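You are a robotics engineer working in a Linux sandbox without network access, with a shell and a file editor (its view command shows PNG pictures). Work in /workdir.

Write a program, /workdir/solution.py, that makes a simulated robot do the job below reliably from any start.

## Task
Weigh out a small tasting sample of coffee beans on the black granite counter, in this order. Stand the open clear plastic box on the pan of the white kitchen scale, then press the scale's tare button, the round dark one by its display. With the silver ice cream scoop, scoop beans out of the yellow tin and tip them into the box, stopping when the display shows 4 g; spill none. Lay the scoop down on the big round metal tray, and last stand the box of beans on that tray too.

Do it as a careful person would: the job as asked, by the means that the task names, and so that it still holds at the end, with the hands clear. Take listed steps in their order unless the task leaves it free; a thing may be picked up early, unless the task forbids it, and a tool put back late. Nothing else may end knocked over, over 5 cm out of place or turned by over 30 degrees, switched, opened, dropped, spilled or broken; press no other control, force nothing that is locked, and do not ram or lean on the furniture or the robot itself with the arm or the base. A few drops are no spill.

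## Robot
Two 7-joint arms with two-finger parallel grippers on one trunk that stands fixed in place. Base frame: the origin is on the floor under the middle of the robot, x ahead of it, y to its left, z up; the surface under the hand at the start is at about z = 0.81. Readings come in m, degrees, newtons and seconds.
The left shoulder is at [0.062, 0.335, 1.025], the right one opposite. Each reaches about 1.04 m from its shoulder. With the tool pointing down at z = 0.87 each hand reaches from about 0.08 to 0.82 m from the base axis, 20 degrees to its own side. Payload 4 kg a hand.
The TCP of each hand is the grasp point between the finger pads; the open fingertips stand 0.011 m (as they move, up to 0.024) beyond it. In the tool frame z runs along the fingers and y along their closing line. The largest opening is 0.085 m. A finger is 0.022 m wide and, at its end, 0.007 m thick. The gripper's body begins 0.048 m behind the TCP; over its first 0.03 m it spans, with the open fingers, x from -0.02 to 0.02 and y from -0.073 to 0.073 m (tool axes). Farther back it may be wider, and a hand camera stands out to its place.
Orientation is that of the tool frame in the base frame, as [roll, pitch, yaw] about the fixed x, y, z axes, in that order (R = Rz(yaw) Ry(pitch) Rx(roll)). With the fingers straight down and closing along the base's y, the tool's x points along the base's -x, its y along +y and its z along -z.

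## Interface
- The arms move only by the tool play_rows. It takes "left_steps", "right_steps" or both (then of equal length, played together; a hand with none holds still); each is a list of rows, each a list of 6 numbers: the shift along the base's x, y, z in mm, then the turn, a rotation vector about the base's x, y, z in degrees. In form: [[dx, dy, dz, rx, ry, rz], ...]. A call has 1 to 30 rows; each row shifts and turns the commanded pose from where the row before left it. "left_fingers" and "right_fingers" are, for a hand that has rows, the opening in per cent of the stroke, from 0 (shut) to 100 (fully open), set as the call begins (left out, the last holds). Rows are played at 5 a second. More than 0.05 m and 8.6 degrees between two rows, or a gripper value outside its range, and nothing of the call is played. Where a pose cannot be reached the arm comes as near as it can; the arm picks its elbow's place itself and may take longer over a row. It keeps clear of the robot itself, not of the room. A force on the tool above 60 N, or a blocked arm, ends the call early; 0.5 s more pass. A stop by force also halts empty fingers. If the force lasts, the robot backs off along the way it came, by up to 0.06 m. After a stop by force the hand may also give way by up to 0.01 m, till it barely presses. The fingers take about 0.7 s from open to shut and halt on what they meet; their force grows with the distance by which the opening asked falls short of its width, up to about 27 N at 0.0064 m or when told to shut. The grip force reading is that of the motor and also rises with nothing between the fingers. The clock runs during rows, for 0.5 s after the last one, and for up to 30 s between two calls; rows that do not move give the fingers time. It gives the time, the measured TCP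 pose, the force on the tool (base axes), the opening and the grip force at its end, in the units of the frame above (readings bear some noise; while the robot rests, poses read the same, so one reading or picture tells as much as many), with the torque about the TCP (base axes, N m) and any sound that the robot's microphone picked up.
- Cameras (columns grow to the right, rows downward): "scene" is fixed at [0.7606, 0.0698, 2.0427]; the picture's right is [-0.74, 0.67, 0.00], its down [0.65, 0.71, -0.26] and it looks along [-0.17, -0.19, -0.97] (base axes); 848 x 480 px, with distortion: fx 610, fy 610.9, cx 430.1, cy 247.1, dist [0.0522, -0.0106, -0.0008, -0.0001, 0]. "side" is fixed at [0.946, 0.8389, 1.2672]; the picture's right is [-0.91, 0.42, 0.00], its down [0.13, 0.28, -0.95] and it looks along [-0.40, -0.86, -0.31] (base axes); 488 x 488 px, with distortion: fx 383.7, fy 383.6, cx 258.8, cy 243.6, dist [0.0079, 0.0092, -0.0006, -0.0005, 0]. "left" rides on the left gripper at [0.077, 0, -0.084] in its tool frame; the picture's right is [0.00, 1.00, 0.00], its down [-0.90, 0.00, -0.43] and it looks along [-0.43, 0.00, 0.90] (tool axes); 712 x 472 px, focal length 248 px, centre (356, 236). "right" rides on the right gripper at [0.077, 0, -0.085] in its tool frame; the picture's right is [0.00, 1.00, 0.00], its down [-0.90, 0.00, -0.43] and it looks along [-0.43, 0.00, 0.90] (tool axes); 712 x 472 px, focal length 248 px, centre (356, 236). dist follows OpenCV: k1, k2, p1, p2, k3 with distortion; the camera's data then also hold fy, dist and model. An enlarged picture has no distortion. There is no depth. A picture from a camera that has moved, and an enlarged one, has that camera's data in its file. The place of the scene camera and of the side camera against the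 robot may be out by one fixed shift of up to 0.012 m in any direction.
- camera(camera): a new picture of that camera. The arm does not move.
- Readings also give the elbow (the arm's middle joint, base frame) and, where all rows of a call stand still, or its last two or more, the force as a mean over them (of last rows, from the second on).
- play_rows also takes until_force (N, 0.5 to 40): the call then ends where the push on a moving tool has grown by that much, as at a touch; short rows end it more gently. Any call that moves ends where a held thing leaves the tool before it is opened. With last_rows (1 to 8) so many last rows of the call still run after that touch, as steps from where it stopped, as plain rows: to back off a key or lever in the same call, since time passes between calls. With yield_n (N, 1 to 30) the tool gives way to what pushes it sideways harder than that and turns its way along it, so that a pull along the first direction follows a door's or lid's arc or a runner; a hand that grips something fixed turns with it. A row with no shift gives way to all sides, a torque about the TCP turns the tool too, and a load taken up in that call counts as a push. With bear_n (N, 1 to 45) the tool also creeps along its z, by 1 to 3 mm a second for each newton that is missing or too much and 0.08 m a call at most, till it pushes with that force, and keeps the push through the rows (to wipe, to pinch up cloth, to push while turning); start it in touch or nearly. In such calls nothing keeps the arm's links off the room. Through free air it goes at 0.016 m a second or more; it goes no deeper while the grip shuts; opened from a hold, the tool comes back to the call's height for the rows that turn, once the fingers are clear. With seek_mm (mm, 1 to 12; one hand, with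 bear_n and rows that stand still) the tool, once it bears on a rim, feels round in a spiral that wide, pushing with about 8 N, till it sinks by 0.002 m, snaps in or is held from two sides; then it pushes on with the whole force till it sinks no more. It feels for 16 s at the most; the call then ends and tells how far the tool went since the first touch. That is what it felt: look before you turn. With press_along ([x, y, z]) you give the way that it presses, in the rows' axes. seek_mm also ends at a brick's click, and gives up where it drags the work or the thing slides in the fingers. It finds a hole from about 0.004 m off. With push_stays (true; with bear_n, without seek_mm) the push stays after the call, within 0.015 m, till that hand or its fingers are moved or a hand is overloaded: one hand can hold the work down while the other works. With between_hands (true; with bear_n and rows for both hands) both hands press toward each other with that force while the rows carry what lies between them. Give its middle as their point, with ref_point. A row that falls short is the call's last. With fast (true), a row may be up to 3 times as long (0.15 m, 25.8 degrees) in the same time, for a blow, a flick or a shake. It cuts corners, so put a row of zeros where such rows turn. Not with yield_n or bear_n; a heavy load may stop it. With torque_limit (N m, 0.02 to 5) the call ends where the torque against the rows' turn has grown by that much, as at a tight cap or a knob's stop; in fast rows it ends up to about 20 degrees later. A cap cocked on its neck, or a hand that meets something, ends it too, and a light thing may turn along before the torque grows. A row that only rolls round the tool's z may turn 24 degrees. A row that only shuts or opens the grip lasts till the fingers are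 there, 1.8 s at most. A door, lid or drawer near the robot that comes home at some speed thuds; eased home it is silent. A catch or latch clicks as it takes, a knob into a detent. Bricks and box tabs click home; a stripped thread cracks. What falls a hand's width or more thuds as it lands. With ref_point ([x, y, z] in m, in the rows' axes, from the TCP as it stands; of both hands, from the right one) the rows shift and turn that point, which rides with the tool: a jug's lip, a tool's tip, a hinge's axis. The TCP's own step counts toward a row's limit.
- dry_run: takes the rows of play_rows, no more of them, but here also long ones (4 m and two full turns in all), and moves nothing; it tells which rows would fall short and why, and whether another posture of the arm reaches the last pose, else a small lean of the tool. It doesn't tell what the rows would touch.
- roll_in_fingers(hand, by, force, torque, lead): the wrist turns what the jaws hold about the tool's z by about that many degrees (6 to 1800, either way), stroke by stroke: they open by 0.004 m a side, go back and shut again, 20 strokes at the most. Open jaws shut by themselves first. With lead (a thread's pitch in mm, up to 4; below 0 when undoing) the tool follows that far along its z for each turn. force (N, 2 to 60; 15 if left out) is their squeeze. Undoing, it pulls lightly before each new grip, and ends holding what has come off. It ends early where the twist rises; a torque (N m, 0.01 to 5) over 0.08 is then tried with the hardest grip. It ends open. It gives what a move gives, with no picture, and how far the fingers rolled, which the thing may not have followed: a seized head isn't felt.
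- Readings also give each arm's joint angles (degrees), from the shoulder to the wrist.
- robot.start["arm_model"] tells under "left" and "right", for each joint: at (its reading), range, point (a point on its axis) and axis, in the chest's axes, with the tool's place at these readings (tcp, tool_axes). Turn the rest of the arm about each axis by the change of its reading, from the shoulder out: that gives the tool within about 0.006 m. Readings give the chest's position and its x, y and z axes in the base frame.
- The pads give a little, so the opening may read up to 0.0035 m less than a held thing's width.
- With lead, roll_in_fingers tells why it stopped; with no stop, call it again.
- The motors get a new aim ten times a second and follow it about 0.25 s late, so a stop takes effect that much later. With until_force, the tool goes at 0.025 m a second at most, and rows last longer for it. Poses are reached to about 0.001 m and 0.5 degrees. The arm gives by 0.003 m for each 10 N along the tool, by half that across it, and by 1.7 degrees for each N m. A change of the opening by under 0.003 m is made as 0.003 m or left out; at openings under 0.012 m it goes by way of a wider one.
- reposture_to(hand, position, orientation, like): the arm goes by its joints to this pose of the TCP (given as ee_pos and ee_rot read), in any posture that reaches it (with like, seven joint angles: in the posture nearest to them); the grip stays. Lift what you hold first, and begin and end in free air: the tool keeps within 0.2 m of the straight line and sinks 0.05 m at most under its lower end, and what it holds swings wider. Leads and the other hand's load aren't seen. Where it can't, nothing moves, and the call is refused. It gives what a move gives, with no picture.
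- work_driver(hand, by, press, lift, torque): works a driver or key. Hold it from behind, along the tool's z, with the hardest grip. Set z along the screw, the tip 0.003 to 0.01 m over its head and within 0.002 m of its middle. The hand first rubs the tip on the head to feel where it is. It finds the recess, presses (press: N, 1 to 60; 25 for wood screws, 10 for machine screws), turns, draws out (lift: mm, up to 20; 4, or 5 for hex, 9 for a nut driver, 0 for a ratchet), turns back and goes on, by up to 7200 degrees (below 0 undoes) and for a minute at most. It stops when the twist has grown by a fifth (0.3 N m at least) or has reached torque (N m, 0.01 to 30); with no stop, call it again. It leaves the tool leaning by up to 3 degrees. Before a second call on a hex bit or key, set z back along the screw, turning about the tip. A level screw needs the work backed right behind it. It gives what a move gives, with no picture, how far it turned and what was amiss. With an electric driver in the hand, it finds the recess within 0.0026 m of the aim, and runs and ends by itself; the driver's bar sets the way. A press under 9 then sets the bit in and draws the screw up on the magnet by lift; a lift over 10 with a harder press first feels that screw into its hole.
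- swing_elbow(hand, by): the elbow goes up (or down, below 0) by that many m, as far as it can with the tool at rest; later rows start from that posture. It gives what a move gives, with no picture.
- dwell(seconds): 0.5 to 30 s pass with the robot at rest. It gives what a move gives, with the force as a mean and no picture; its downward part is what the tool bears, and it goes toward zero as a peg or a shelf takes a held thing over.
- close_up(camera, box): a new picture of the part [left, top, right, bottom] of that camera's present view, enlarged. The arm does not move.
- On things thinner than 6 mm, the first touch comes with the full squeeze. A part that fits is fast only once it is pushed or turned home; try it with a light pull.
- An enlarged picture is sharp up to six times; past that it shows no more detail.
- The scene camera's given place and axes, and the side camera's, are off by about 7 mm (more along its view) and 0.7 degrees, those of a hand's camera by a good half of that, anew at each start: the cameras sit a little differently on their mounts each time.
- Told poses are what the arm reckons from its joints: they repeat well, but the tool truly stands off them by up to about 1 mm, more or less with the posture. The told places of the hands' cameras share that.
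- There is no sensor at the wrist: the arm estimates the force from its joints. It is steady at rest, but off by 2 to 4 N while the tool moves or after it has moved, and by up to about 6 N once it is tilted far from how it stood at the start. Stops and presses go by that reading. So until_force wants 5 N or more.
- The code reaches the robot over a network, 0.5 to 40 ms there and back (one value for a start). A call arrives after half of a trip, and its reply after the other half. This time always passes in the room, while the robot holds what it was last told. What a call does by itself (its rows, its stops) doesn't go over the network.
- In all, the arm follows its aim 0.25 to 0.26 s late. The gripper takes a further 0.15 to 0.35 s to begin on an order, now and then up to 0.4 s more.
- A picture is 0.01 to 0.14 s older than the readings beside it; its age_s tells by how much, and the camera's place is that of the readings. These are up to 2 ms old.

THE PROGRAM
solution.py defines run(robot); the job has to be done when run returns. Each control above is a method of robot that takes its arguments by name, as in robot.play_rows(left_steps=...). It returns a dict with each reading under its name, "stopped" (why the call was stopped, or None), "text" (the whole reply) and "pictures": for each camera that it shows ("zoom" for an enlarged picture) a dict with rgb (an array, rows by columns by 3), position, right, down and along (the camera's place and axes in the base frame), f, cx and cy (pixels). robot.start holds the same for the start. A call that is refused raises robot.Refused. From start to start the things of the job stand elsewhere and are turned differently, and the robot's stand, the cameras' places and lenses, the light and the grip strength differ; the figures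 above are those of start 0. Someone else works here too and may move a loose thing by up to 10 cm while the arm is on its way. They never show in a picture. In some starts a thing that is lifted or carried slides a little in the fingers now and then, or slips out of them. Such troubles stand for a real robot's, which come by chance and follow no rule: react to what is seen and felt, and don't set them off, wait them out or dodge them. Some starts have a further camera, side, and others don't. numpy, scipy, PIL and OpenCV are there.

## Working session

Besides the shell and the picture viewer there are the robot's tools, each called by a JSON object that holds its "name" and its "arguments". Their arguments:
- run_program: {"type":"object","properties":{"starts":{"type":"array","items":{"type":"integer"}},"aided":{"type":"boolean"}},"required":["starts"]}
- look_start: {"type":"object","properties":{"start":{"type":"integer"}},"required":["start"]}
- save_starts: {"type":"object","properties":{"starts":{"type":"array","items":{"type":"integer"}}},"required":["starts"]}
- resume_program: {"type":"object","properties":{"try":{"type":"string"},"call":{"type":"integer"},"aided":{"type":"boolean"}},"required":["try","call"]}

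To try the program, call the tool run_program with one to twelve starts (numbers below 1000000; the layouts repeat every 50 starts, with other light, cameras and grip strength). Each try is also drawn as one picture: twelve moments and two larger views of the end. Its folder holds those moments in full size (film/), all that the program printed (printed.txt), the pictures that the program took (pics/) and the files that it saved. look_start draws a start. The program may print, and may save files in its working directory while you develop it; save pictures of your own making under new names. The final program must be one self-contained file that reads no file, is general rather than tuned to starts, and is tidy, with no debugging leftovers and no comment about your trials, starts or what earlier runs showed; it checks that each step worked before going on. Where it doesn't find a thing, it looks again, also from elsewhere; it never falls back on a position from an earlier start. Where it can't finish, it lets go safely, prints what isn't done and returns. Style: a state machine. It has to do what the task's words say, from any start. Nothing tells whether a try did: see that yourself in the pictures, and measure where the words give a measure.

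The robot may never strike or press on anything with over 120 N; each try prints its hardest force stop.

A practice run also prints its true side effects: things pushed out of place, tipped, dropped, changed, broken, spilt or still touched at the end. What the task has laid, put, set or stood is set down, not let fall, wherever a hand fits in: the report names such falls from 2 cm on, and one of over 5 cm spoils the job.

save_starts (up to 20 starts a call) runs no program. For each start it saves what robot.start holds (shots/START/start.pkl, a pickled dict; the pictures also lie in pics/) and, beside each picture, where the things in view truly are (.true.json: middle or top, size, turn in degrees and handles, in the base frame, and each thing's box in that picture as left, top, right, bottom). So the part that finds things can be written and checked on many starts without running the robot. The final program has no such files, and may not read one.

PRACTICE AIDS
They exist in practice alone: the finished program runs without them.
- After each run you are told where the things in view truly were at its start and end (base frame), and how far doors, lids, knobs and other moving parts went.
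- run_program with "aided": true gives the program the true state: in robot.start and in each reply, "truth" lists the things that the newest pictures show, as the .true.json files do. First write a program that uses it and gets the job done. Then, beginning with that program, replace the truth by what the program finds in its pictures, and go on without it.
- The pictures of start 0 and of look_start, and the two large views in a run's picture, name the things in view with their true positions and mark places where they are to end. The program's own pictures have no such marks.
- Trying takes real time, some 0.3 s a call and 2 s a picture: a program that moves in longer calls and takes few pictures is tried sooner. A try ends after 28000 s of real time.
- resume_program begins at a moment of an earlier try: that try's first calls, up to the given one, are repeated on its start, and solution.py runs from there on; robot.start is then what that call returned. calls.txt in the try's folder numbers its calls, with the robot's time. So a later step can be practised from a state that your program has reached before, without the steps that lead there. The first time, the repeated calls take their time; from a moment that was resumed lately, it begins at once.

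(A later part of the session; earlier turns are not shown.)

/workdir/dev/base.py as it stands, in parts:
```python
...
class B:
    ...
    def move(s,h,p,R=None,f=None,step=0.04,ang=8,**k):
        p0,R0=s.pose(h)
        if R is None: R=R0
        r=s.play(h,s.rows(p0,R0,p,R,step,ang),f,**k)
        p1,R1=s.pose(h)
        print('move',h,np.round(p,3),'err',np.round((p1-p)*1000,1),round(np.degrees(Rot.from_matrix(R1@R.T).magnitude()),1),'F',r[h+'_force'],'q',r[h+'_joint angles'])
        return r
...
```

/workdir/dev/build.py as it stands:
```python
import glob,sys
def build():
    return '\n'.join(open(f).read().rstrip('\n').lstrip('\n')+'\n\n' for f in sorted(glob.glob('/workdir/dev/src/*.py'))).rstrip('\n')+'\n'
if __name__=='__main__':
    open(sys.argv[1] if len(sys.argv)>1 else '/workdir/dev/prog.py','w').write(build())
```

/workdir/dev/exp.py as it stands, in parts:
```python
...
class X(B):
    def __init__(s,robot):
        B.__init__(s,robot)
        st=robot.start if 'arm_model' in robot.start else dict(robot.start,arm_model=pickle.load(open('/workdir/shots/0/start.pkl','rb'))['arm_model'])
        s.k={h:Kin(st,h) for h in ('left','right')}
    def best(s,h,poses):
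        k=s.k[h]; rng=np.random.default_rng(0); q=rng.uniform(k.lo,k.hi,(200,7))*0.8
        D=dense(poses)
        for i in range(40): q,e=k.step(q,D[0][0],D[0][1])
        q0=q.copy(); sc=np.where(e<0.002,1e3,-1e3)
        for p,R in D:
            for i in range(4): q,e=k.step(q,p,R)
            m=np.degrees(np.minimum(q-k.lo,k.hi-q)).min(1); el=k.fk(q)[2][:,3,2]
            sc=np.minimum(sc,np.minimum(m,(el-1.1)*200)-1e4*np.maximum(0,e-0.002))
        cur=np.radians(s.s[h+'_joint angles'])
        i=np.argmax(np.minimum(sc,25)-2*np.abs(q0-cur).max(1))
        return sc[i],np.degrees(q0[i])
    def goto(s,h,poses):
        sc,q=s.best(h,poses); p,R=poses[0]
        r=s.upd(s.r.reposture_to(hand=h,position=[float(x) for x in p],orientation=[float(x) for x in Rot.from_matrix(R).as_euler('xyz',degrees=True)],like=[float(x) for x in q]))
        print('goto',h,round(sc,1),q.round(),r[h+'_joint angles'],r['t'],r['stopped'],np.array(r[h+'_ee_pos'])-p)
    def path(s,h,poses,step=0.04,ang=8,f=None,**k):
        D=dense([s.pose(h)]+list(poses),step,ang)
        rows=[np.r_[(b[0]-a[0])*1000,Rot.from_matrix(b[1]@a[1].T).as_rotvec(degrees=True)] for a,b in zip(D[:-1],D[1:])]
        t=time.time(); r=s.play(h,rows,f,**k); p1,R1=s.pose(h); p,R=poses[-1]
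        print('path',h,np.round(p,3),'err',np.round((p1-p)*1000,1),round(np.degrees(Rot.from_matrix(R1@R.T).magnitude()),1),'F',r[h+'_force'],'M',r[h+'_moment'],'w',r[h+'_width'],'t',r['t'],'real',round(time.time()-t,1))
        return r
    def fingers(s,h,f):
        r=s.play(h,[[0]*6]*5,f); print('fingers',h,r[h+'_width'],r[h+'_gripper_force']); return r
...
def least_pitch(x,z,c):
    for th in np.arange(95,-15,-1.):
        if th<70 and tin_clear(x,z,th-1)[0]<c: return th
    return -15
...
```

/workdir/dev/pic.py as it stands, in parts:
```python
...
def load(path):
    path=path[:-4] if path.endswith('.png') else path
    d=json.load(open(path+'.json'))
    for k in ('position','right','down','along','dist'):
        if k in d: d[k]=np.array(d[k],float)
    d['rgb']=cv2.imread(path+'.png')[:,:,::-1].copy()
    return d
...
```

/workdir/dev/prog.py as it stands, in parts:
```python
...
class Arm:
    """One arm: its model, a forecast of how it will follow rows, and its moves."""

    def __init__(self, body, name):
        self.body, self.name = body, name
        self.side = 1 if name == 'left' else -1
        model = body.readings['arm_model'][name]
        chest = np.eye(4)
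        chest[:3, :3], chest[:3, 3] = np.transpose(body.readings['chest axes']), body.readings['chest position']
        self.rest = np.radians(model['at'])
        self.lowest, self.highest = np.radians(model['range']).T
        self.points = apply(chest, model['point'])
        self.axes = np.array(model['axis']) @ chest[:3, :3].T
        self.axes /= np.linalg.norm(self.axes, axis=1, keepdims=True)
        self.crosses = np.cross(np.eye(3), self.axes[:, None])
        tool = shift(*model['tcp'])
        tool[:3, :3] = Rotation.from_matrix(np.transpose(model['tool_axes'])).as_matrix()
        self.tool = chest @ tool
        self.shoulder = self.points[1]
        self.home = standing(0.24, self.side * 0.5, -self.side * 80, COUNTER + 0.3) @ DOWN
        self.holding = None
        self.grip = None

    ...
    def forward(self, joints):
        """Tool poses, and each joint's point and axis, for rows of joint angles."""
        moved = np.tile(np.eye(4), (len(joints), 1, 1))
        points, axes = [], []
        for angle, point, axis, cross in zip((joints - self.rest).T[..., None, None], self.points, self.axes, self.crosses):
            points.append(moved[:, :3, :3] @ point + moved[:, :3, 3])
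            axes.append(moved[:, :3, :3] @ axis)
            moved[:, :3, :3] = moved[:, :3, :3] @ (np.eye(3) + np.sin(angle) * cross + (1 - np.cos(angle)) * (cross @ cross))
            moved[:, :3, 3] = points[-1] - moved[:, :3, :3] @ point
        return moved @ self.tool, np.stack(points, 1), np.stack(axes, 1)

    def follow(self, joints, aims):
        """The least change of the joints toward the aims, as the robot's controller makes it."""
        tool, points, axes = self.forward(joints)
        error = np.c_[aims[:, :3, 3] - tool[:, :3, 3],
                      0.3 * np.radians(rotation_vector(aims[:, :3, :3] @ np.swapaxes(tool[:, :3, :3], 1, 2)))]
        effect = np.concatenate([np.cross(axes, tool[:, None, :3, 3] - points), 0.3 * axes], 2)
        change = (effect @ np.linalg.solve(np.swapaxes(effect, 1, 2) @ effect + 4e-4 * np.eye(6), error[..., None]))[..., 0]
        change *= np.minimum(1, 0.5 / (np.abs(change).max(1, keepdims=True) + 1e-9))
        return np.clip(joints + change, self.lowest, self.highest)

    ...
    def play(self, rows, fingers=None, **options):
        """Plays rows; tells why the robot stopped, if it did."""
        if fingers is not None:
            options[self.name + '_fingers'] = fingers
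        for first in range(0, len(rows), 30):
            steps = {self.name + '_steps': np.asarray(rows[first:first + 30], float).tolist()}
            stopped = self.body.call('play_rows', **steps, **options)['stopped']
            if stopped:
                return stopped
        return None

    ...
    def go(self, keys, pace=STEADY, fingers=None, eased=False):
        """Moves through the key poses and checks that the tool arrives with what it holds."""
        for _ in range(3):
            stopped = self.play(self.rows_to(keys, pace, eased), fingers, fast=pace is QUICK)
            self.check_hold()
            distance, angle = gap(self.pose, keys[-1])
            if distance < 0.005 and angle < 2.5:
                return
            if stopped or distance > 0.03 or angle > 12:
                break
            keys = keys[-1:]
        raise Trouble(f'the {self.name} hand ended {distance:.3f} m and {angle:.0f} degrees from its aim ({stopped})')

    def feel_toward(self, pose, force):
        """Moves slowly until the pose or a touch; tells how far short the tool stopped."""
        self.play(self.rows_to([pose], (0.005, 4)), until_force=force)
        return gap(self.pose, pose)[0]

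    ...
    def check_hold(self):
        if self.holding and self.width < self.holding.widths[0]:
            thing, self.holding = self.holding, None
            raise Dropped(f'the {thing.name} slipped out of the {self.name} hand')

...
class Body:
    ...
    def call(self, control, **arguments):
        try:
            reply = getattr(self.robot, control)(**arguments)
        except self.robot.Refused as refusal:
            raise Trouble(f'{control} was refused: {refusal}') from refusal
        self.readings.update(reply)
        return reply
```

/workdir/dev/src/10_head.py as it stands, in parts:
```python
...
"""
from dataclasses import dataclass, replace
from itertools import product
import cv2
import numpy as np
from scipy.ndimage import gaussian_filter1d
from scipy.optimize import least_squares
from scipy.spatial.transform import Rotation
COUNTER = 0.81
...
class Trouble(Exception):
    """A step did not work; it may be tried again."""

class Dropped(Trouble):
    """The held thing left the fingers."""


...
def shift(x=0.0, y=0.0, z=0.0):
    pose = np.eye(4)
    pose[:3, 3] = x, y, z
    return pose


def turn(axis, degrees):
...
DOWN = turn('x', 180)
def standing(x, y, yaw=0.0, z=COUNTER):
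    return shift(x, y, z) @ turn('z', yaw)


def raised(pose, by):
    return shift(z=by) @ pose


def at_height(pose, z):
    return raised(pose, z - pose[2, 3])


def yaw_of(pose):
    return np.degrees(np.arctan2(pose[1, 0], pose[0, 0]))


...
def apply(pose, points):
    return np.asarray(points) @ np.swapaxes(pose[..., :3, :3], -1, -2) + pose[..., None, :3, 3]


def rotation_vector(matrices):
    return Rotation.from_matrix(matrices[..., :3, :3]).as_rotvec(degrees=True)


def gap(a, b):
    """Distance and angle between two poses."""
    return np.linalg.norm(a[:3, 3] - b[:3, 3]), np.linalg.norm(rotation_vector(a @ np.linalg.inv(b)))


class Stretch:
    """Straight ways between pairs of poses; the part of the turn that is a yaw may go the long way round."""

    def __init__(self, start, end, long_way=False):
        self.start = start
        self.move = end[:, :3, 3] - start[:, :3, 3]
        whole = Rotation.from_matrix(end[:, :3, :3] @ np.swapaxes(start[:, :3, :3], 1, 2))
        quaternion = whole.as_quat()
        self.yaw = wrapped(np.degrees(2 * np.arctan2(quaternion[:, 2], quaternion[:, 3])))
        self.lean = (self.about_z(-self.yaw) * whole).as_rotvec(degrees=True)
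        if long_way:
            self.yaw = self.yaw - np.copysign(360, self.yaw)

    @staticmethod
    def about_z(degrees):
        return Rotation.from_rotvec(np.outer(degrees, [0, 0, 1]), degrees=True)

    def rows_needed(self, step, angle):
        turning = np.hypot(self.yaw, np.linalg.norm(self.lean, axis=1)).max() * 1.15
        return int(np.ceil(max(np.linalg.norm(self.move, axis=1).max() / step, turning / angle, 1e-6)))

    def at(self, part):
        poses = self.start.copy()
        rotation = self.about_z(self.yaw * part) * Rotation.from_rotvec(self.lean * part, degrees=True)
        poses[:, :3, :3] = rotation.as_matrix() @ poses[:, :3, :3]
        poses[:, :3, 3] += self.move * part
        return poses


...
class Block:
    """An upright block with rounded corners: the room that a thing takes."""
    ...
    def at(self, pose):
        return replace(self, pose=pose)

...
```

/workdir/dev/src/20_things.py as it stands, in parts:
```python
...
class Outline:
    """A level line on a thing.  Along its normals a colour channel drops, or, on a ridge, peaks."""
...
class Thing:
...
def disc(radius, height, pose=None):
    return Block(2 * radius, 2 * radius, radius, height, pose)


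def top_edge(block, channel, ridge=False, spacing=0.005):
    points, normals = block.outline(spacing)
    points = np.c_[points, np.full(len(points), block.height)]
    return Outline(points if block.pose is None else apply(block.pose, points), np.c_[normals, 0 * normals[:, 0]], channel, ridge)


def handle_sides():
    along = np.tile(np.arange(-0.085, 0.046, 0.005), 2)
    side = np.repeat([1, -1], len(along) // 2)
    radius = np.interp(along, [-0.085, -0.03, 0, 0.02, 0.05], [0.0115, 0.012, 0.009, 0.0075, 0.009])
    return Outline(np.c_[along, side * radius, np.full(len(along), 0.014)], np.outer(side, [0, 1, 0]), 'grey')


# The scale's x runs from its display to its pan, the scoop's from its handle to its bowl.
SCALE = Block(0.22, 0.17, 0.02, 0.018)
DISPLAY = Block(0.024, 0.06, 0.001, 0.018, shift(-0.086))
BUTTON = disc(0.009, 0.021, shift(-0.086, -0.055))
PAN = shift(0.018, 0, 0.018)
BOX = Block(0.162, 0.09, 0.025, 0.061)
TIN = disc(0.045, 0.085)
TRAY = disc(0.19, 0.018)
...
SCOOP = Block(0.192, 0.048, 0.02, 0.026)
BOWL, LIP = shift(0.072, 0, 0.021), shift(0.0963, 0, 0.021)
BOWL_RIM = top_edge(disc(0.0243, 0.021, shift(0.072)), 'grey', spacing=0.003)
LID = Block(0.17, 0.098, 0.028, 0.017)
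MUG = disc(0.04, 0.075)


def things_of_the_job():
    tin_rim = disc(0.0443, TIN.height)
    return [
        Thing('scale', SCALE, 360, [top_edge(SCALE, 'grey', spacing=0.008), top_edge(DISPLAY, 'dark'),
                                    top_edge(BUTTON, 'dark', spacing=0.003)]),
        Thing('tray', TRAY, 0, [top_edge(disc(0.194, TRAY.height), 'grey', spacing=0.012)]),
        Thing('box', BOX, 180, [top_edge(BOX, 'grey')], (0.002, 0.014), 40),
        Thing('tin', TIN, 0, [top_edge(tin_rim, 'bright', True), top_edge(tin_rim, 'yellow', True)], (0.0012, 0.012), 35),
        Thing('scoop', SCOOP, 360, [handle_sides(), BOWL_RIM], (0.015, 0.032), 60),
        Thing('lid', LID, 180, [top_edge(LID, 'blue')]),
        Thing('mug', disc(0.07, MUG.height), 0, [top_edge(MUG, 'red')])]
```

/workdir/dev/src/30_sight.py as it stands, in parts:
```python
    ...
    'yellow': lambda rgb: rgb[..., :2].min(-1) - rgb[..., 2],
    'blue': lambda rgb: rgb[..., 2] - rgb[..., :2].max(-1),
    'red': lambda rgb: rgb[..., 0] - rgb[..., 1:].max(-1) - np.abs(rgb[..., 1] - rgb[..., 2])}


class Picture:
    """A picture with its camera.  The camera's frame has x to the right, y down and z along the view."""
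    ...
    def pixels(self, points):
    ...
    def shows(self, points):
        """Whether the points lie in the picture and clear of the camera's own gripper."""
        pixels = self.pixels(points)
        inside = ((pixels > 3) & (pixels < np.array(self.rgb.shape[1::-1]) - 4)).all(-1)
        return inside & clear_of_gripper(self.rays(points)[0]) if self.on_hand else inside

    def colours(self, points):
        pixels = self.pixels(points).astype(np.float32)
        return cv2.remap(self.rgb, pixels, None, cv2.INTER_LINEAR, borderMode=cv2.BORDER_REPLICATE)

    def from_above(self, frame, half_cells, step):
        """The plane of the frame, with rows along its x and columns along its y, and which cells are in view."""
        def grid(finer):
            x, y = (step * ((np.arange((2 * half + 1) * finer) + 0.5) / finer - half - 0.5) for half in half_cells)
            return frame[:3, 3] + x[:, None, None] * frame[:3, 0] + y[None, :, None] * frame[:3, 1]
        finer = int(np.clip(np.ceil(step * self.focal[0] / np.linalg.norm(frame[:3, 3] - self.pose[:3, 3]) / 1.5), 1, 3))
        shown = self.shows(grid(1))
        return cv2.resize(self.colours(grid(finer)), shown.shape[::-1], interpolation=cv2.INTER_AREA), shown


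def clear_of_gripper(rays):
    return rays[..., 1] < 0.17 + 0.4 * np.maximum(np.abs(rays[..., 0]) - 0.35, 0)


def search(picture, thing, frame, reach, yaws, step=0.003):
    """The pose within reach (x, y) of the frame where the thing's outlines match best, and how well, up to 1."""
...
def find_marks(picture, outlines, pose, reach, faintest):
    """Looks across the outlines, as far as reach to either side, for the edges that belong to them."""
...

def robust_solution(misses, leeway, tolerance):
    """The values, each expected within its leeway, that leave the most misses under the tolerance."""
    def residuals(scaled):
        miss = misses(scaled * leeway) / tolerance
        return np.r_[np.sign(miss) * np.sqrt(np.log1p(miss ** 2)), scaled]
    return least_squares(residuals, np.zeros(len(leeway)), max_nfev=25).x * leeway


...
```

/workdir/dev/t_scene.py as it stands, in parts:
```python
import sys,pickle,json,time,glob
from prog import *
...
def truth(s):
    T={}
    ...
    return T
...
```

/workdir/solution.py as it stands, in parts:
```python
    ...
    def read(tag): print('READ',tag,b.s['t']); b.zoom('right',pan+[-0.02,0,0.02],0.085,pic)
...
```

View /tmp/m.png

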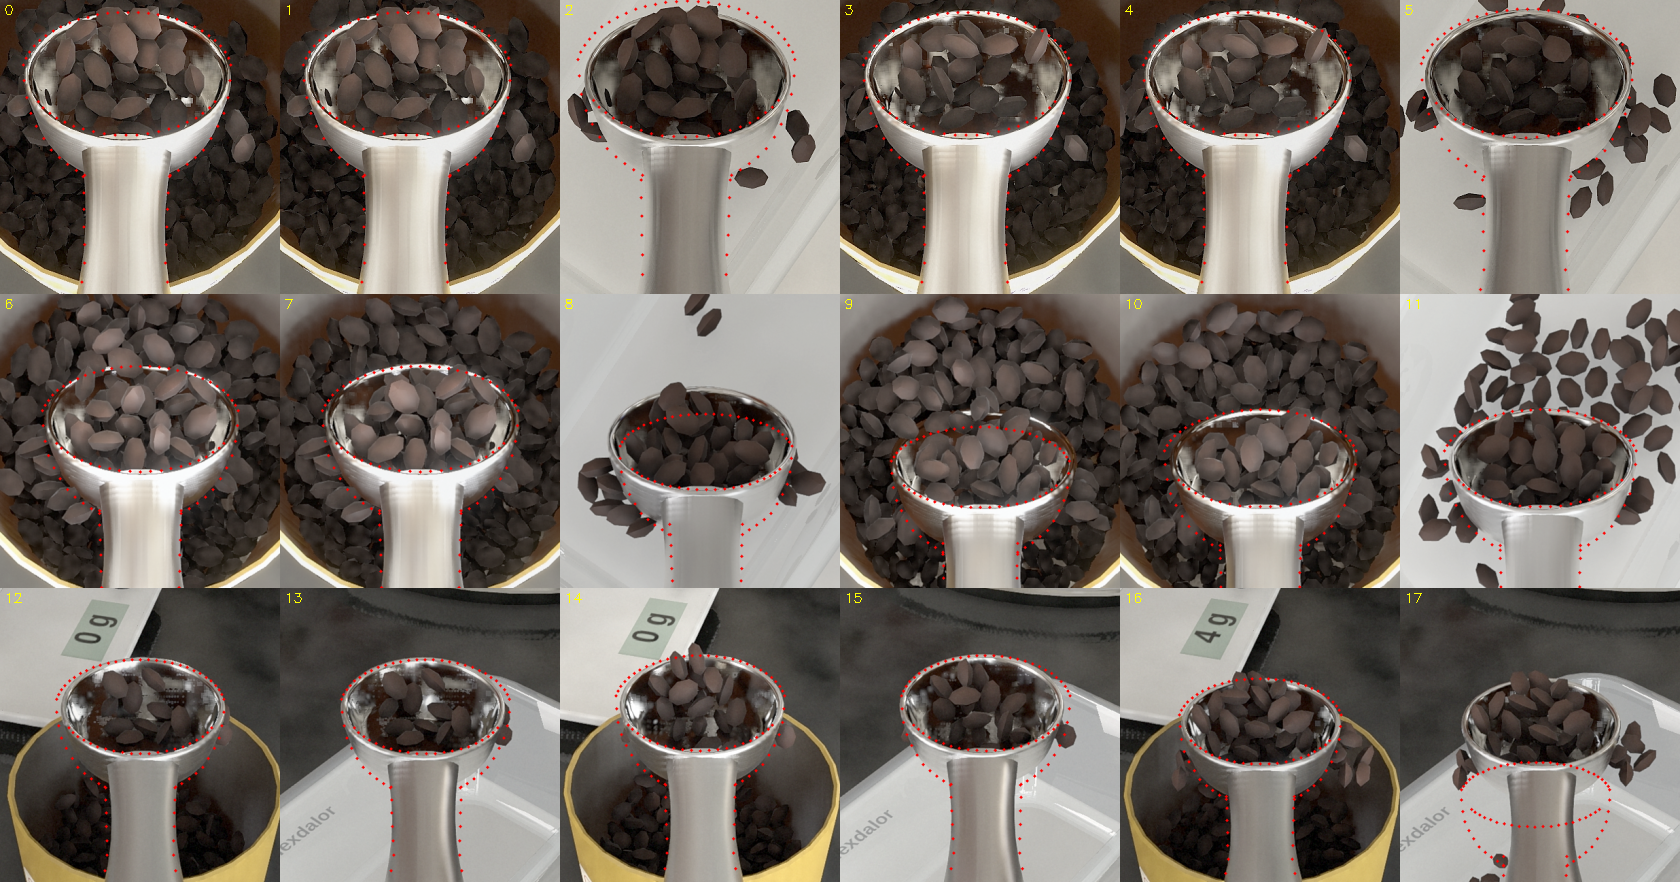

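```bash
cd /workdir/dev; python - <<'E'
p='src/10_head.py'; s=open(p).read()
s=s.replace("import numpy as np\n","import numpy as np\nfrom numpy.linalg import inv, norm\n").replace("np.linalg.norm","norm").replace("np.linalg.inv","inv")
s=s.replace("from dataclasses import","from collections import Counter, namedtuple\nfrom dataclasses import")
s=s.replace('''class Dropped(Trouble):
    """The held thing left the fingers."""
''','''class OutOfReach(Trouble):
    """No way was found for a move."""


class Dropped(Trouble):
    """The held thing left the fingers."""
''')
s=s.replace('''def raised(pose, by):''','''def nudge(values):
    """A shift by the first three values and a turn by the last three, a rotation vector."""
    pose = shift(*values[:3])
    pose[:3, :3] = Rotation.from_rotvec(values[3:], degrees=True).as_matrix()
    return pose


def raised(pose, by):''')
s=s.replace('''def yaw_of(pose):''','''def at_least(pose, z):
    return raised(pose, max(z - pose[2, 3], 0))


def yaw_of(pose):''')
s=s.replace('''class Stretch:''','''def level_gap(a, b):
    return norm(a[:2, 3] - b[:2, 3])


class Stretch:''')
open(p,'w').write(s)

p='src/20_things.py'; s=open(p).read()
s=s.replace('''# The scale's x runs''','''def scoop_from_behind():
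    """The outline of the bowl and the neck, as the camera of the hand that holds the scoop sees it."""
    around = np.r_[-144:145:6, -60:61:6]
    normals = np.c_[np.cos(np.radians(around)), np.sin(np.radians(around)), 0 * around]
    radius = np.interp(np.abs(around), [85, 100, 120, 144], [0.0237, 0.023, 0.0205, 0.017])
    height = np.interp(np.abs(around), [85, 100, 120, 144], [0.021, 0.014, 0.0075, 0.003])
    radius[-21:] = -0.0222  # The near rim, seen from within.
    bowl = radius[:, None] * normals + np.c_[np.full(len(around), 0.072), 0 * around, height]
    handle = handle_sides()
    neck = handle.points[:, 0] > 0
    return Outline(np.r_[bowl, handle.points[neck] * [1, 1.05, 1]], np.r_[normals, handle.normals[neck]], 'bright')


# The scale's x runs''')
s=s.replace("PAN = shift(0.018, 0, 0.018)","PAN = shift(0.028, 0, SCALE.height)")
s=s.replace("BOWL_RIM = top_edge(disc(0.0243, 0.021, shift(0.072)), 'grey', spacing=0.003)\n","")
s=s.replace("MUG = disc(0.04, 0.075)","MUG = disc(0.065, 0.08)")
s=s[:s.index("def things_of_the_job")]+'''def things_of_the_job():
    tin_rim, bowl_rim = disc(0.0443, TIN.height), disc(0.024, 0.021, shift(0.072))
    return [
        Thing('scale', SCALE, 360, [top_edge(SCALE, 'grey', spacing=0.008), top_edge(DISPLAY, 'dark'),
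                                    top_edge(BUTTON, 'dark', spacing=0.003)]),
        Thing('tray', TRAY, 0, [top_edge(disc(0.193, TRAY.height), 'grey', spacing=0.012)]),
        Thing('box', BOX, 180, [top_edge(BOX, 'grey')], (0.002, 0.014), 40),
        Thing('tin', TIN, 0, [top_edge(tin_rim, 'bright', True), top_edge(tin_rim, 'yellow', True)], (0.0006, 0.012), 35),
        Thing('scoop', SCOOP, 360, [handle_sides(), top_edge(bowl_rim, 'grey', spacing=0.003)], (0.015, 0.032), 60),
        Thing('lid', LID, 180, [top_edge(LID, 'blue')]),
        Thing('mug', MUG, 0, [])]


# A grip is the tool's pose in the held thing's frame.  Each comes with a cost; the cheapest that works is taken.

def leaning(lean):
    """The tool pointing down and, by the lean, along x, with its camera on the side of x."""
    return turn('y', -lean) @ DOWN


def box_grips():
    long_wall, short_wall = shift(0, 0.042, 0.053) @ turn('x', -7), turn('z', 90) @ shift(0, 0.078, 0.053) @ turn('x', -7)
    return [(cost + abs(lean) / 60, turn('z', half) @ wall @ turn('z', flip) @ leaning(lean))
            for (cost, wall), half, flip, lean in product([(0, long_wall), (1.5, short_wall)], (0, 180), (0, 180), (-20, 0, 20, 35))]


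def tin_grips():
    return [(lean / 60, turn('z', around) @ shift(0, 0.0437, 0.075) @ turn('z', flip) @ leaning(lean))
            for around, flip, lean in product(range(0, 360, 30), (0, 180), (0, 20, 35, 45))]


def handle_grip(along, lean, flip=0):
    height = 0.0227 * np.cos(np.radians(lean)) + 0.011 * np.sin(np.radians(abs(lean))) + 0.0015
    return shift(along, 0, height) @ turn('z', flip) @ leaning(lean)


def scoop_grips():
    return [(abs(lean) / 100, handle_grip(-0.04, lean, flip)) for flip, lean in product((0, 180), (-25, 0, 25, 45, 60))]


def digging_grips():
    return [(0, handle_grip(-0.055, 60)), (0.6, handle_grip(-0.055, 48))]

'''
open(p,'w').write(s)

p='src/30_sight.py'; s=open(p).read()
s=s.replace("np.linalg.norm","norm")
s=s.replace('''    'blue': lambda rgb: rgb[..., 2] - rgb[..., :2].max(-1),
    'red': lambda rgb: rgb[..., 0] - rgb[..., 1:].max(-1) - np.abs(rgb[..., 1] - rgb[..., 2])}
''','''    'blue': lambda rgb: rgb[..., 2] - rgb[..., :2].max(-1)}

# The display's letters as 9 rows of 6 cells, each with its share of ink from 0 to 9.
GLYPHS = {
    '0': '058960 495594 780088 970069 970069 970069 780087 495594 059850',
    '1': '049900 699900 517900 007900 007900 007900 007900 448944 999999',
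    '2': '168861 795696 550098 000396 003881 039810 297000 895444 999999',
    '3': '169961 695597 330088 002594 008971 001287 540069 795598 169972',
    '4': '001880 005990 019890 065590 281590 661691 899999 111691 000480',
    '5': '599995 595442 690100 798981 795697 000089 440089 796796 169960',
    '6': '058971 495485 780000 975651 996696 970069 870069 495597 058861',
    '7': '999999 555698 000493 001970 006920 019700 049400 069300 079200',
    '8': '169971 693496 780087 395593 189981 781187 960079 793397 279971',
    '9': '169950 794594 960087 960088 795699 167588 000087 783593 279940',
    'g': '179768 693299 870069 970059 780089 497799 024269 372287 169971'}
''')
s=s.replace('''        return inside & clear_of_gripper(self.rays(points)[0]) if self.on_hand else inside
''','''        if self.on_hand:
            rays = self.rays(points)[0]
            inside &= rays[..., 1] < 0.17 + 0.4 * np.maximum(np.abs(rays[..., 0]) - 0.35, 0)
        return inside
''').replace('''def clear_of_gripper(rays):
    return rays[..., 1] < 0.17 + 0.4 * np.maximum(np.abs(rays[..., 0]) - 0.35, 0)


''','')
s=s[:s.index("def robust_solution")]+'''def robust_solution(misses, values, leeway, tolerance):
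    """Improves the values, each expected within its leeway of zero, so that most misses fall under the tolerance."""
    def residuals(scaled):
        miss = misses(scaled * leeway) / tolerance
        return np.r_[np.sign(miss) * np.sqrt(np.log1p(miss ** 2)), scaled]
    return least_squares(residuals, values / leeway, max_nfev=25).x * leeway


def fit(picture, outlines, guess, leeway, reaches=(0.007, 0.004, 0.003), faintest=0.12):
    """Nudges the guess onto the outlines in the picture.

    Gives the pose, the share of the outlines in view that agree with it, and the marks.
    """
    values, leeway = np.zeros(6), np.array(leeway) + 1e-6
    for reach in reaches:
        marks = find_marks(picture, outlines, guess @ nudge(values), reach, faintest)
        values = robust_solution(lambda tried: marks.misses(guess @ nudge(tried)), values, leeway, reach / 4)
    pose = guess @ nudge(values)
    tolerance = max(0.0015, 1.2 * norm(pose[:3, 3] - picture.pose[:3, 3]) / picture.focal[0])
    total = sum(len(outline.points) for outline in outlines)
    return pose, (np.abs(marks.misses(pose)) < tolerance).sum() / max(marks.sought, 0.35 * total), marks


def locate(picture, thing, near, reach):
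    """The pose of a thing that stands within reach (x, y) of a frame, at its height; None if it is not seen there."""
    yaws = np.arange(0, thing.period or 1, 6)
    guess, match = search(picture, thing, near, reach, yaws, 0.003 if max(reach) < 0.2 else 0.004)
    pose, share, _ = fit(picture, thing.outlines, guess, [0.01, 0.01, 0, 0, 0, 5 * bool(thing.period)])
    return pose if match + share > 1.15 else None


def locate_red(picture, near, reach):
    """The pose of a red thing of the mug's size, or None."""
    step = 0.006
    cells = np.ceil(np.array(reach) / step).astype(int)
    rgb, shown = picture.from_above(raised(near, MUG.height / 2), cells, step)
    red = shown & (rgb[..., 0] > 1.6 * rgb[..., 1:].max(-1) + 12) & (rgb[..., 1] < rgb[..., 2] + 0.25 * rgb[..., 0])
    share = cv2.GaussianBlur(red.astype(np.float32), (0, 0), 0.025 / step)
    return near @ shift(*(np.unravel_index(share.argmax(), share.shape) - cells) * step) if share.max() > 0.3 else None


def read_display(picture, scale_pose):
    """The grams that the display shows, or None if it cannot be read."""
    window = Thing('display', DISPLAY, 360, [top_edge(DISPLAY.at(None), 'dark', spacing=0.003)])
    guess, _ = search(picture, window, scale_pose @ DISPLAY.pose, (0.015, 0.015), [0], 0.0015)
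    pose, _, _ = fit(picture, window.outlines, guess, [0.003, 0.003, 0.003, 0, 0, 1], (0.003, 0.002))
    rgb, _ = picture.from_above(pose @ standing(0, 0, 180, DISPLAY.height), (44, 112), 0.00025)
    grey = cv2.GaussianBlur(rgb.mean(-1), (0, 0), 1)
    _, labels, boxes, _ = cv2.connectedComponentsWithStats(np.uint8(grey < np.percentile(grey, [2, 70]).mean()))
    text = ''
    for label in np.argsort(boxes[1:, cv2.CC_STAT_LEFT]) + 1:
        left, top, width, height, area = boxes[label]
        if area > 150:
            ink = np.float32(labels[top:top + height, left:left + width] == label)
            cells = 9 * cv2.resize(ink, (6, 9), interpolation=cv2.INTER_AREA).ravel()
            misfit, letter = min((np.abs(cells - list(map(int, rows.replace(' ', '')))).mean(), letter)
                                 for letter, rows in GLYPHS.items())
            text += letter if misfit < 1.2 else '?'
    return int(text[:-1]) if text.endswith('g') and text[:-1].isdigit() else None


def measure_grip(picture, tool, grip, sliding):
    """The grip on the scoop after it has pivoted, or slid too, between the pads; None if it is not clearly seen."""
    outline = scoop_from_behind()
    pivots = np.array([turn('y', angle) @ inv(grip) for angle in np.arange(-24, 12, 0.5)])
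    slides = np.array([shift(*slide) for slide in product(np.arange(-6, 7) * 0.003 if sliding else [0], (-0.0015, 0, 0.0015))])
    scoops = (pivots[:, None] @ slides).reshape(-1, 4, 4)
    inner, outer = (picture.colours(apply(tool @ scoops, outline.points + offset * outline.normals)).mean(-1)
                    for offset in (-0.001, 0.0015))
    contrast = np.tanh(2 * (inner - outer) / (inner + outer + 40)).mean(1)
    best = (contrast - np.tile(5 * np.abs(slides[:, :2, 3]).sum(1), len(pivots))).argmax()
    return inv(scoops[best]) if contrast[best] > 0.27 else None


class Eyes:
    """The cameras, and the errors of their mounts as far as these are known."""

    def __init__(self, body):
        self.body = body
        self.first = dict(body.readings['pictures'])
        self.fixed = [camera for camera in ('scene', 'side') if camera in self.first]
        self.mounts = {arm.name: (arm, inv(arm.pose) @ Picture(self.first[arm.name]).pose) for arm in body.arms}
        self.errors = dict.fromkeys(self.first, np.eye(4))

    def picture(self, camera):
        data = self.body.call('camera', camera=camera)['pictures'][camera]
        return Picture(data, camera in self.mounts, self.errors[camera])

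    def close_up(self, camera, point, radius):
        view = Picture(self.first[camera])
        if camera in self.mounts:
            arm, mount = self.mounts[camera]
            view.pose = arm.pose @ mount
        half = radius * view.focal[0] / view.rays(point)[1]
        corners = (view.pixels(point) + np.array([[-half], [half]])).clip(0, view.rgb.shape[1::-1])
        data = self.body.call('close_up', camera=camera, box=corners.astype(int).ravel().tolist())['pictures']['zoom']
        return Picture(data, camera in self.mounts, self.errors[camera])

    def calibrate(self, sightings, guess):
        """Finds the mount errors from each camera's marks of one standing thing; gives that thing's pose."""
        def misses(values):
            for (camera, series), error in zip(sightings.items(), values[3:].reshape(-1, 6)):
                self.errors[camera] = nudge(error)
                for marks in series:
                    marks.picture.pose = marks.picture.told_pose @ self.errors[camera]
            pose = guess @ standing(*values[:3], z=0)
            return np.concatenate([marks.misses(pose) for series in sightings.values() for marks in series])
        mount = np.array([0.001, 0.001, 0.002, 0.1, 0.1, 0.1])
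        leeway = np.concatenate([[0.05, 0.05, 5]] + [mount * (1 if camera in self.mounts else 2) for camera in sightings])
        values = np.zeros(len(leeway))
        for tolerance in (0.004, 0.0015, 0.0006):
            values = robust_solution(misses, values, leeway, tolerance)
        misses(values)
        return guess @ standing(*values[:3], z=0)

'''
open(p,'w').write(s)
E
cat > src/40_arm.py <<'E'

# -------------------------------------------------------------------------------------------- arms

# Longest row (m, degrees) of each pace.
QUICK, STEADY, SLOW = (0.09, 18), (0.04, 8), (0.012, 5)

# Balls (x, y, z, radius) that cover the gripper, its camera and the wrist, in the tool frame.
TOOL_BALLS = np.array([
    [0, 0.02, -0.002, 0.012], [0, -0.02, -0.002, 0.012], [0, 0.04, -0.055, 0.026], [0, -0.04, -0.055, 0.026],
    [0, 0, -0.1, 0.042], [0, 0, -0.15, 0.046], [0, 0, -0.2, 0.049], [0, 0, -0.255, 0.052], [0, 0, -0.31, 0.055],
    [0.077, 0, -0.1, 0.03], [0.055, 0, -0.165, 0.042]])
BALL_RADII = np.r_[TOOL_BALLS[:, 3], [0.055] * 5]
CAMERA_PLACE = shift(0.077, 0, -0.085)
TRUNK = Block(0.2, 0.42, 0.05, 1.7, shift())
TRAVEL = COUNTER + 0.16
ENOUGH_SLACK, AMPLE_SLACK = 0.3, 1.2

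# One of several routes, with the joints at its end.
Choice = namedtuple('Choice', 'cost index joints')


class Arm:
    """One arm: its model, a forecast of how it will follow rows, and its moves."""

    def __init__(self, body, name):
        self.body, self.name = body, name
        self.side = 1 if name == 'left' else -1
        model = body.readings['arm_model'][name]
        chest = shift(*body.readings['chest position'])
        chest[:3, :3] = np.transpose(body.readings['chest axes'])
        self.rest = np.radians(model['at'])
        self.lowest, self.highest = np.radians(model['range']).T
        self.points = apply(chest, model['point'])
        self.axes = np.array(model['axis']) @ chest[:3, :3].T
        self.axes /= norm(self.axes, axis=1, keepdims=True)
        self.crosses = np.cross(np.eye(3), self.axes[:, None])
        tool = shift(*model['tcp'])
        tool[:3, :3] = Rotation.from_matrix(np.transpose(model['tool_axes'])).as_matrix()
        self.tool = chest @ tool
        self.shoulder = self.points[1]
        self.home = standing(0.3, self.side * 0.62, self.side * 20, COUNTER + 0.28) @ DOWN
        self.home_joints = self.upright_joints(self.home)
        self.holding = None
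        self.grip = None

    @property
    def pose(self):
        pose = shift(*self.body.readings[self.name + '_ee_pos'])
        pose[:3, :3] = Rotation.from_euler('xyz', self.body.readings[self.name + '_ee_rot'], degrees=True).as_matrix()
        return pose

    @property
    def joints(self):
        return np.radians([self.body.readings[self.name + '_joint angles']])

    @property
    def width(self):
        return self.body.readings[self.name + '_width']

    # The model

    def forward(self, joints):
        """Tool poses, and each joint's point and axis, for rows of joint angles."""
        moved = np.tile(np.eye(4), (len(joints), 1, 1))
        points, axes = [], []
        for angle, point, axis, cross in zip((joints - self.rest).T[..., None, None], self.points, self.axes, self.crosses):
            points.append(moved[:, :3, :3] @ point + moved[:, :3, 3])
            axes.append(moved[:, :3, :3] @ axis)
            moved[:, :3, :3] = moved[:, :3, :3] @ (np.eye(3) + np.sin(angle) * cross + (1 - np.cos(angle)) * (cross @ cross))
            moved[:, :3, 3] = points[-1] - moved[:, :3, :3] @ point
        return moved @ self.tool, np.stack(points, 1), np.stack(axes, 1)

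    def follow(self, joints, aims):
        """The least change of the joints toward the aims, as the robot's controller makes it."""
        tool, points, axes = self.forward(joints)
        error = np.c_[aims[:, :3, 3] - tool[:, :3, 3],
                      0.3 * np.radians(rotation_vector(aims[:, :3, :3] @ np.swapaxes(tool[:, :3, :3], 1, 2)))]
        effect = np.concatenate([np.cross(axes, tool[:, None, :3, 3] - points), 0.3 * axes], 2)
        change = (effect @ np.linalg.solve(np.swapaxes(effect, 1, 2) @ effect + 4e-4 * np.eye(6), error[..., None]))[..., 0]
        change *= np.minimum(1, 0.5 / (np.abs(change).max(1, keepdims=True) + 1e-9))
        return np.clip(joints + change, self.lowest, self.highest)

    def upright_joints(self, pose):
        """The joints that reach the pose with the upper arm leaning forward and neither arm bone twisted."""
        joints = np.radians([[base, 20, 0, 80, 0, 85, wrist] for base, wrist in product((-90, 0, 90), repeat=2)])
        for _ in range(30):
            joints = self.follow(joints, np.broadcast_to(pose, (len(joints), 4, 4)))
        miss = norm(self.forward(joints)[0] - pose, axis=(1, 2))
        return joints[[(100 * miss + np.abs(joints[:, [0, 2, 4]]).sum(1) - joints[:, 1]).argmin()]]

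    def balls(self, joints):
        """Centres of the balls that cover the arm from the upper arm on, and the tool poses."""
        tool, points, _ = self.forward(joints)
        elbow, wrist = points[:, 3], tool[:, :3, 3] - 0.31 * tool[:, :3, 2]
        links = [(self.shoulder + 2 * elbow) / 3, elbow] + [elbow + part * (wrist - elbow) for part in (0.25, 0.5, 0.75)]
        return np.concatenate([apply(tool, TOOL_BALLS[:, :3]), np.stack(links, 1)], 1), tool

    def slack(self, joints, aims, blocks, other):
        """What the arm has to spare in itself, and from its surroundings: in centimetres and tens of degrees."""
        centres, tool = self.balls(joints)
        miss = norm(tool[:, :3] - aims[:, :3], axis=1) @ [0.2, 0.2, 0.2, 1]
        limits = np.degrees(np.minimum(joints - self.lowest, self.highest - joints)).min(1)
        trunk = (TRUNK.distance(centres[:, :-5]) - BALL_RADII[:-5]).min(1)
        room = centres[..., 2] - COUNTER
        for block in blocks:
            room = np.minimum(room, block.distance(centres))
        for posture in other:
            room = np.minimum(room, (norm(centres[:, :, None] - posture, axis=-1) - BALL_RADII).min(2) - 0.015)
        return np.array([np.minimum.reduce([limits / 10, trunk / 0.01, (0.012 - miss) / 0.004]),
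                         (room - BALL_RADII).min(1) / 0.01]).clip(max=2)

    def run_through(self, stretch, joints, blocks, other):
        least = np.full((2, len(joints)), 2.0)
        steps = stretch.rows_needed(0.05, 14)
        lacking = (1 - self.slack(joints, stretch.start, blocks, other)).clip(0)
        for step in range(1, steps + 1):
            aims = stretch.at(step / steps)
            joints = self.follow(self.follow(joints, aims), aims)
            least = np.minimum(least, self.slack(joints, aims, blocks, other) + lacking * (1 - step / steps))
        return joints, least

    def forecast(self, routes, blocks=(), joints=None, other=()):
        """Follows routes of key poses in thought; other holds the balls of the other arm, for each of its postures.

        Gives each route's least slack, its joints from key to key, and which of its stretches yaw the long way round.
        """
        postures = [np.broadcast_to(self.joints if joints is None else joints, (len(routes), 7))]
        least, last, long_ways = np.full(len(routes), 2.0), self.forward(postures[0])[0], []
        for key in np.swapaxes(routes, 0, 1):
            ends, long_way = postures[-1].copy(), np.zeros(len(routes), bool)
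            alive = np.flatnonzero(least >= min(least.max(), 0))
            stretch = Stretch(last[alive], key[alive])
            ends[alive], slack = self.run_through(stretch, ends[alive], blocks, other)
            doubtful = np.flatnonzero((slack[0] < 1) & (np.abs(stretch.yaw) > 30))
            if len(doubtful):
                routes_in_doubt = alive[doubtful]
                stretch = Stretch(last[routes_in_doubt], key[routes_in_doubt], True)
                other_ends, other_slack = self.run_through(stretch, postures[-1][routes_in_doubt], blocks, other)
                better = other_slack[0] > slack[0, doubtful] + 0.3
                slack[:, doubtful[better]] = other_slack[:, better]
                ends[routes_in_doubt[better]], long_way[routes_in_doubt[better]] = other_ends[better], True
            least[alive], last = np.minimum(least[alive], slack.min(0)), key
            postures.append(ends)
            long_ways.append(long_way)
        return least, np.stack(postures, 1), np.transpose(long_ways)

    def rank(self, routes, costs, blocks, joints=None, other=()):
        """The routes that work, cheapest first; scant slack and long joint travel add to their costs."""
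        if not len(routes):
            return []
        slack, postures, _ = self.forecast(np.asarray(routes), blocks, joints, other)
        costs = costs + (AMPLE_SLACK - slack).clip(0) * 1.5 + 0.04 * np.abs(np.diff(postures, axis=1)).sum((1, 2))
        return [Choice(costs[index], index, postures[index, -1:]) for index in np.argsort(costs) if slack[index] >= ENOUGH_SLACK]

    def way_to(self, pose, joints=None):
        """Up to the height of travel, across, and down to the pose."""
        start = self.pose if joints is None else self.forward(joints)[0][0]
        return [at_least(start, TRAVEL), at_least(pose, TRAVEL), pose]

    # Moves

    def play(self, rows, fingers=None, **options):
        """Plays rows; tells why the robot stopped, if it did."""
        if fingers is not None:
            options[self.name + '_fingers'] = fingers
        for first in range(0, len(rows), 30):
            steps = {self.name + '_steps': np.asarray(rows[first:first + 30], float).tolist()}
            stopped = self.body.call('play_rows', **steps, **options)['stopped']
            if stopped:
                return stopped
        return None

    def rows_to(self, keys, pace, eased=False):
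        poses = [self.pose]
        wide = np.abs(Stretch(np.array(poses + keys[:-1]), np.array(keys)).yaw).max() > 30
        for key, long_way in zip(keys, self.forecast(np.array([keys]))[2][0] if wide else [False] * len(keys)):
            stretch = Stretch(poses[-1][None], key[None], long_way)
            count = stretch.rows_needed(*pace)
            if eased:
                parts = (1 - np.cos(np.linspace(0, np.pi, int(count * 1.6) + 3)[1:])) / 2
            else:
                parts = np.arange(1, count + 1) / count
            poses += [stretch.at(part)[0] for part in parts]
        poses = np.array(poses)
        return np.c_[1000 * np.diff(poses[:, :3, 3], axis=0), rotation_vector(poses[1:] @ inv(poses[:-1]))]

    def go(self, keys, pace=STEADY, fingers=None, eased=False):
        """Moves through the key poses and checks that the tool arrives with what it holds."""
        for _ in range(3):
            stopped = self.play(self.rows_to(keys, pace, eased), fingers, fast=pace is QUICK)
            self.check_hold(stopped)
            distance, angle = gap(self.pose, keys[-1])
            if distance < 0.005 and angle < 2.5:
                return
            if stopped or distance > 0.03 or angle > 12:
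                break
            keys = keys[-1:]
        raise Trouble(f'the {self.name} hand ended {distance:.3f} m and {angle:.0f} degrees from its aim ({stopped})')

    def feel_toward(self, pose, force):
        """Moves slowly until the pose or a touch; tells how far short the tool stopped."""
        self.check_hold(self.play(self.rows_to([pose], (0.005, 4)), until_force=force))
        return gap(self.pose, pose)[0]

    def set_fingers(self, opening):
        self.play([[0] * 6], opening)

    def check_hold(self, stopped):
        if self.holding and stopped and 'left the tool' in stopped:
            self.body.call('dwell', seconds=1.0)
        if self.holding and self.width < self.holding.widths[0]:
            thing, self.holding = self.holding, None
            raise Dropped(f'the {thing.name} slipped out of the {self.name} hand')

    def straighten(self):
        """Goes home by the joints, into the upright posture, from which the routes to the counter are in range."""
        if self.pose[2, 3] < TRAVEL + 0.05:
            self.go([at_height(self.pose, TRAVEL + 0.06)])
        orientation = Rotation.from_matrix(self.home[:3, :3]).as_euler('xyz', degrees=True)
        self.body.call('reposture_to', hand=self.name, position=self.home[:3, 3].tolist(),
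                       orientation=orientation.tolist(), like=np.degrees(self.home_joints[0]).tolist())

    def park(self, blocks):
        """Goes home, out of the way of the other arm and of the cameras."""
        if gap(self.pose, self.home)[0] > 0.02:
            route = self.way_to(self.home)
            for choice in self.rank([route], 0, blocks, other=self.body.other(self).posture()):
                if np.abs(choice.joints - self.home_joints).max() < 1:
                    return self.go(route, QUICK)
        if np.abs(self.joints - self.home_joints).max() > 1 or gap(self.pose, self.home)[0] > 0.02:
            self.straighten()

    def posture(self, joints=None):
        return self.balls(self.joints if joints is None else joints)[0]


class Body:
    """The robot's readings and arms."""

    def __init__(self, robot):
        self.robot = robot
        self.readings = dict(robot.start)
        self.arms = [Arm(self, 'left'), Arm(self, 'right')]

    def other(self, arm):
        return self.arms[arm is self.arms[0]]

    def call(self, control, **arguments):
        try:
            reply = getattr(self.robot, control)(**arguments)
        except self.robot.Refused as refusal:
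            raise Trouble(f'{control} was refused: {refusal}') from refusal
        self.readings.update(reply)
        return reply

E
python build.py; cat > /tmp/a.py <<'E'
import sys; sys.path.insert(0,'/workdir/dev')
from t_scene import *
import exp
class R: pass
for s in (0,1,19):
    r=R(); r.start=pickle.load(open(f'/workdir/shots/{s}/start.pkl','rb')); b=Body(r)
    for a in b.arms: print(a.name,np.degrees(a.home_joints),np.degrees(a.joints),np.degrees(a.lowest),np.degrees(a.highest))
for x,z in ((0.008,0.02),(0.008,0.024),(0.017,0.022),(0.026,0.022),(0.03,0.022),(0.035,0.022),(0.035,0.03),(0.03,0.05)): print(x,z,exp.least_pitch(x,z,0.004))
for s in range(30):
    st=pickle.load(open(f'/workdir/shots/{s}/start.pkl','rb')); o=[]
    for c in st['pictures']:
        p=locate_red(Picture(st['pictures'][c],c in('left','right')),standing(0.68,0),(0.4,0.95)); o.append((c,None if p is None else (100*p[:2,3]).round().tolist()))
    print(s,[x for x in o if x[1]],truth(s).get('enamel mug',{}).get('centre'))
E
python /tmp/a.py
```

```text
left [[-41.4556   8.6721  10.9426  88.9495  -1.653   82.5441  32.4894]] [[ 18.2  22.9 -22.5  72.3   8.6  86.3 140.4]] [-175. -126. -175.    2. -175. -117. -175.] [175. 126. 175. 145. 175. 117. 175.]
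right [[-41.4202   8.6595  10.9194  88.9446  -1.6527  82.5523  32.4372]] [[120.6 -32.5  83.2  88.5  32.4  94.8 144.4]] [-175. -126. -175.    2. -175. -117. -175.] [175. 126. 175. 145. 175. 117. 175.]
left [[-41.4381   8.6741  10.9222  88.9393  -1.6533  82.5346  32.454 ]] [[-12.1  12.7 -41.8  81.6   8.4  88.8 150.8]] [-175. -126. -175.    2. -175. -117. -175.] [175. 126. 175. 145. 175. 117. 175.]
right [[-41.445    8.6792  10.9117  88.9473  -1.6541  82.5251  32.4494]] [[ 10.8  19.8 -27.8  71.7   9.1  90.6 142.9]] [-175. -126. -175.    2. -175. -117. -175.] [175. 126. 175. 145. 175. 117. 175.]
left [[-41.4502   8.682   10.8915  88.9345  -1.652   82.5382  32.454 ]] [[ -2.4  14.3 -33.1  84.4   7.8  83.6 149.2]] [-175. -126. -175.    2. -175. -117. -175.] [175. 126. 175. 145. 175. 117. 175.]
right [[-41.4635   8.6623  10.9711  88.9745  -1.661   82.5165  32.4978]] [[  2.   16.5 -32.4  78.9   8.7  87.1 146.3]] [-175. -126. -175.    2. -175. -117. -175.] [175. 126. 175. 145. 175. 117. 175.]
0.008 0.02 65.0
0.008 0.024 63.0
0.017 0.022 59.0
0.026 0.022 54.0
0.03 0.022 53.0
0.035 0.022 51.0
0.035 0.03 47.0
0.03 0.05 39.0
0 [('right', [78.0, 32.0]), ('side', [79.0, 32.0])] None
1 [('right', [76.0, 54.0])] None
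2 [('scene', [76.0, 60.0]), ('side', [79.0, 50.0])] None
3 [('right', [79.0, 43.0]), ('side', [82.0, 50.0])] None
4 [('scene', [75.0, 66.0]), ('side', [72.0, 62.0])] None
5 [('scene', [76.0, 58.0]), ('side', [73.0, 62.0])] None
6 [('left', [72.0, 36.0]), ('side', [72.0, 38.0])] None
7 [('scene', [83.0, 54.0]), ('side', [82.0, 65.0])] None
8 [('right', [71.0, 26.0]), ('side', [74.0, 29.0])] [0.75, 0.285, 0.848]
9 [('scene', [77.0, 59.0]), ('right', [75.0, 57.0]), ('side', [76.0, 40.0])] None
10 [('side', [76.0, 59.0])] [0.75, 0.503, 0.848]
11 [('scene', [87.0, 46.0]), ('side', [88.0, 50.0])] None
12 [] None
13 [('scene', [82.0, 55.0]), ('right', [79.0, 52.0]), ('side', [78.0, 52.0])] None
14 [('scene', [73.0, 46.0])] None
15 [('scene', [71.0, 46.0]), ('right', [70.0, 45.0]), ('side', [68.0, 44.0])] None
16 [('scene', [78.0, 34.0]), ('right', [78.0, 29.0]), ('side', [78.0, 30.0])] None
17 [('scene', [75.0, 43.0]), ('left', [70.0, 38.0]), ('side', [71.0, 37.0])] None
18 [] None
19 [('scene', [60.0, -56.0]), ('right', [61.0, -58.0]), ('side', [28.0, 55.0])] None
20 [('side', [73.0, 32.0])] None
21 [('scene', [90.0, 47.0]), ('side', [88.0, 45.0])] None
22 [('scene', [73.0, 31.0]), ('side', [73.0, 27.0])] None
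23 [('side', [75.0, 68.0])] None
24 [('left', [70.0, 57.0]), ('side', [71.0, 76.0])] None
25 [('scene', [95.0, 42.0]), ('side', [93.0, 52.0])] None
26 [('scene', [73.0, 64.0])] None
27 [('scene', [87.0, 46.0]), ('side', [84.0, 40.0])] None
28 [('right', [74.0, 30.0]), ('left', [72.0, 29.0]), ('side', [71.0, 40.0])] [0.75, 0.296, 0.848]
29 [('scene', [76.0, 26.0]), ('side', [74.0, 24.0])] None
```

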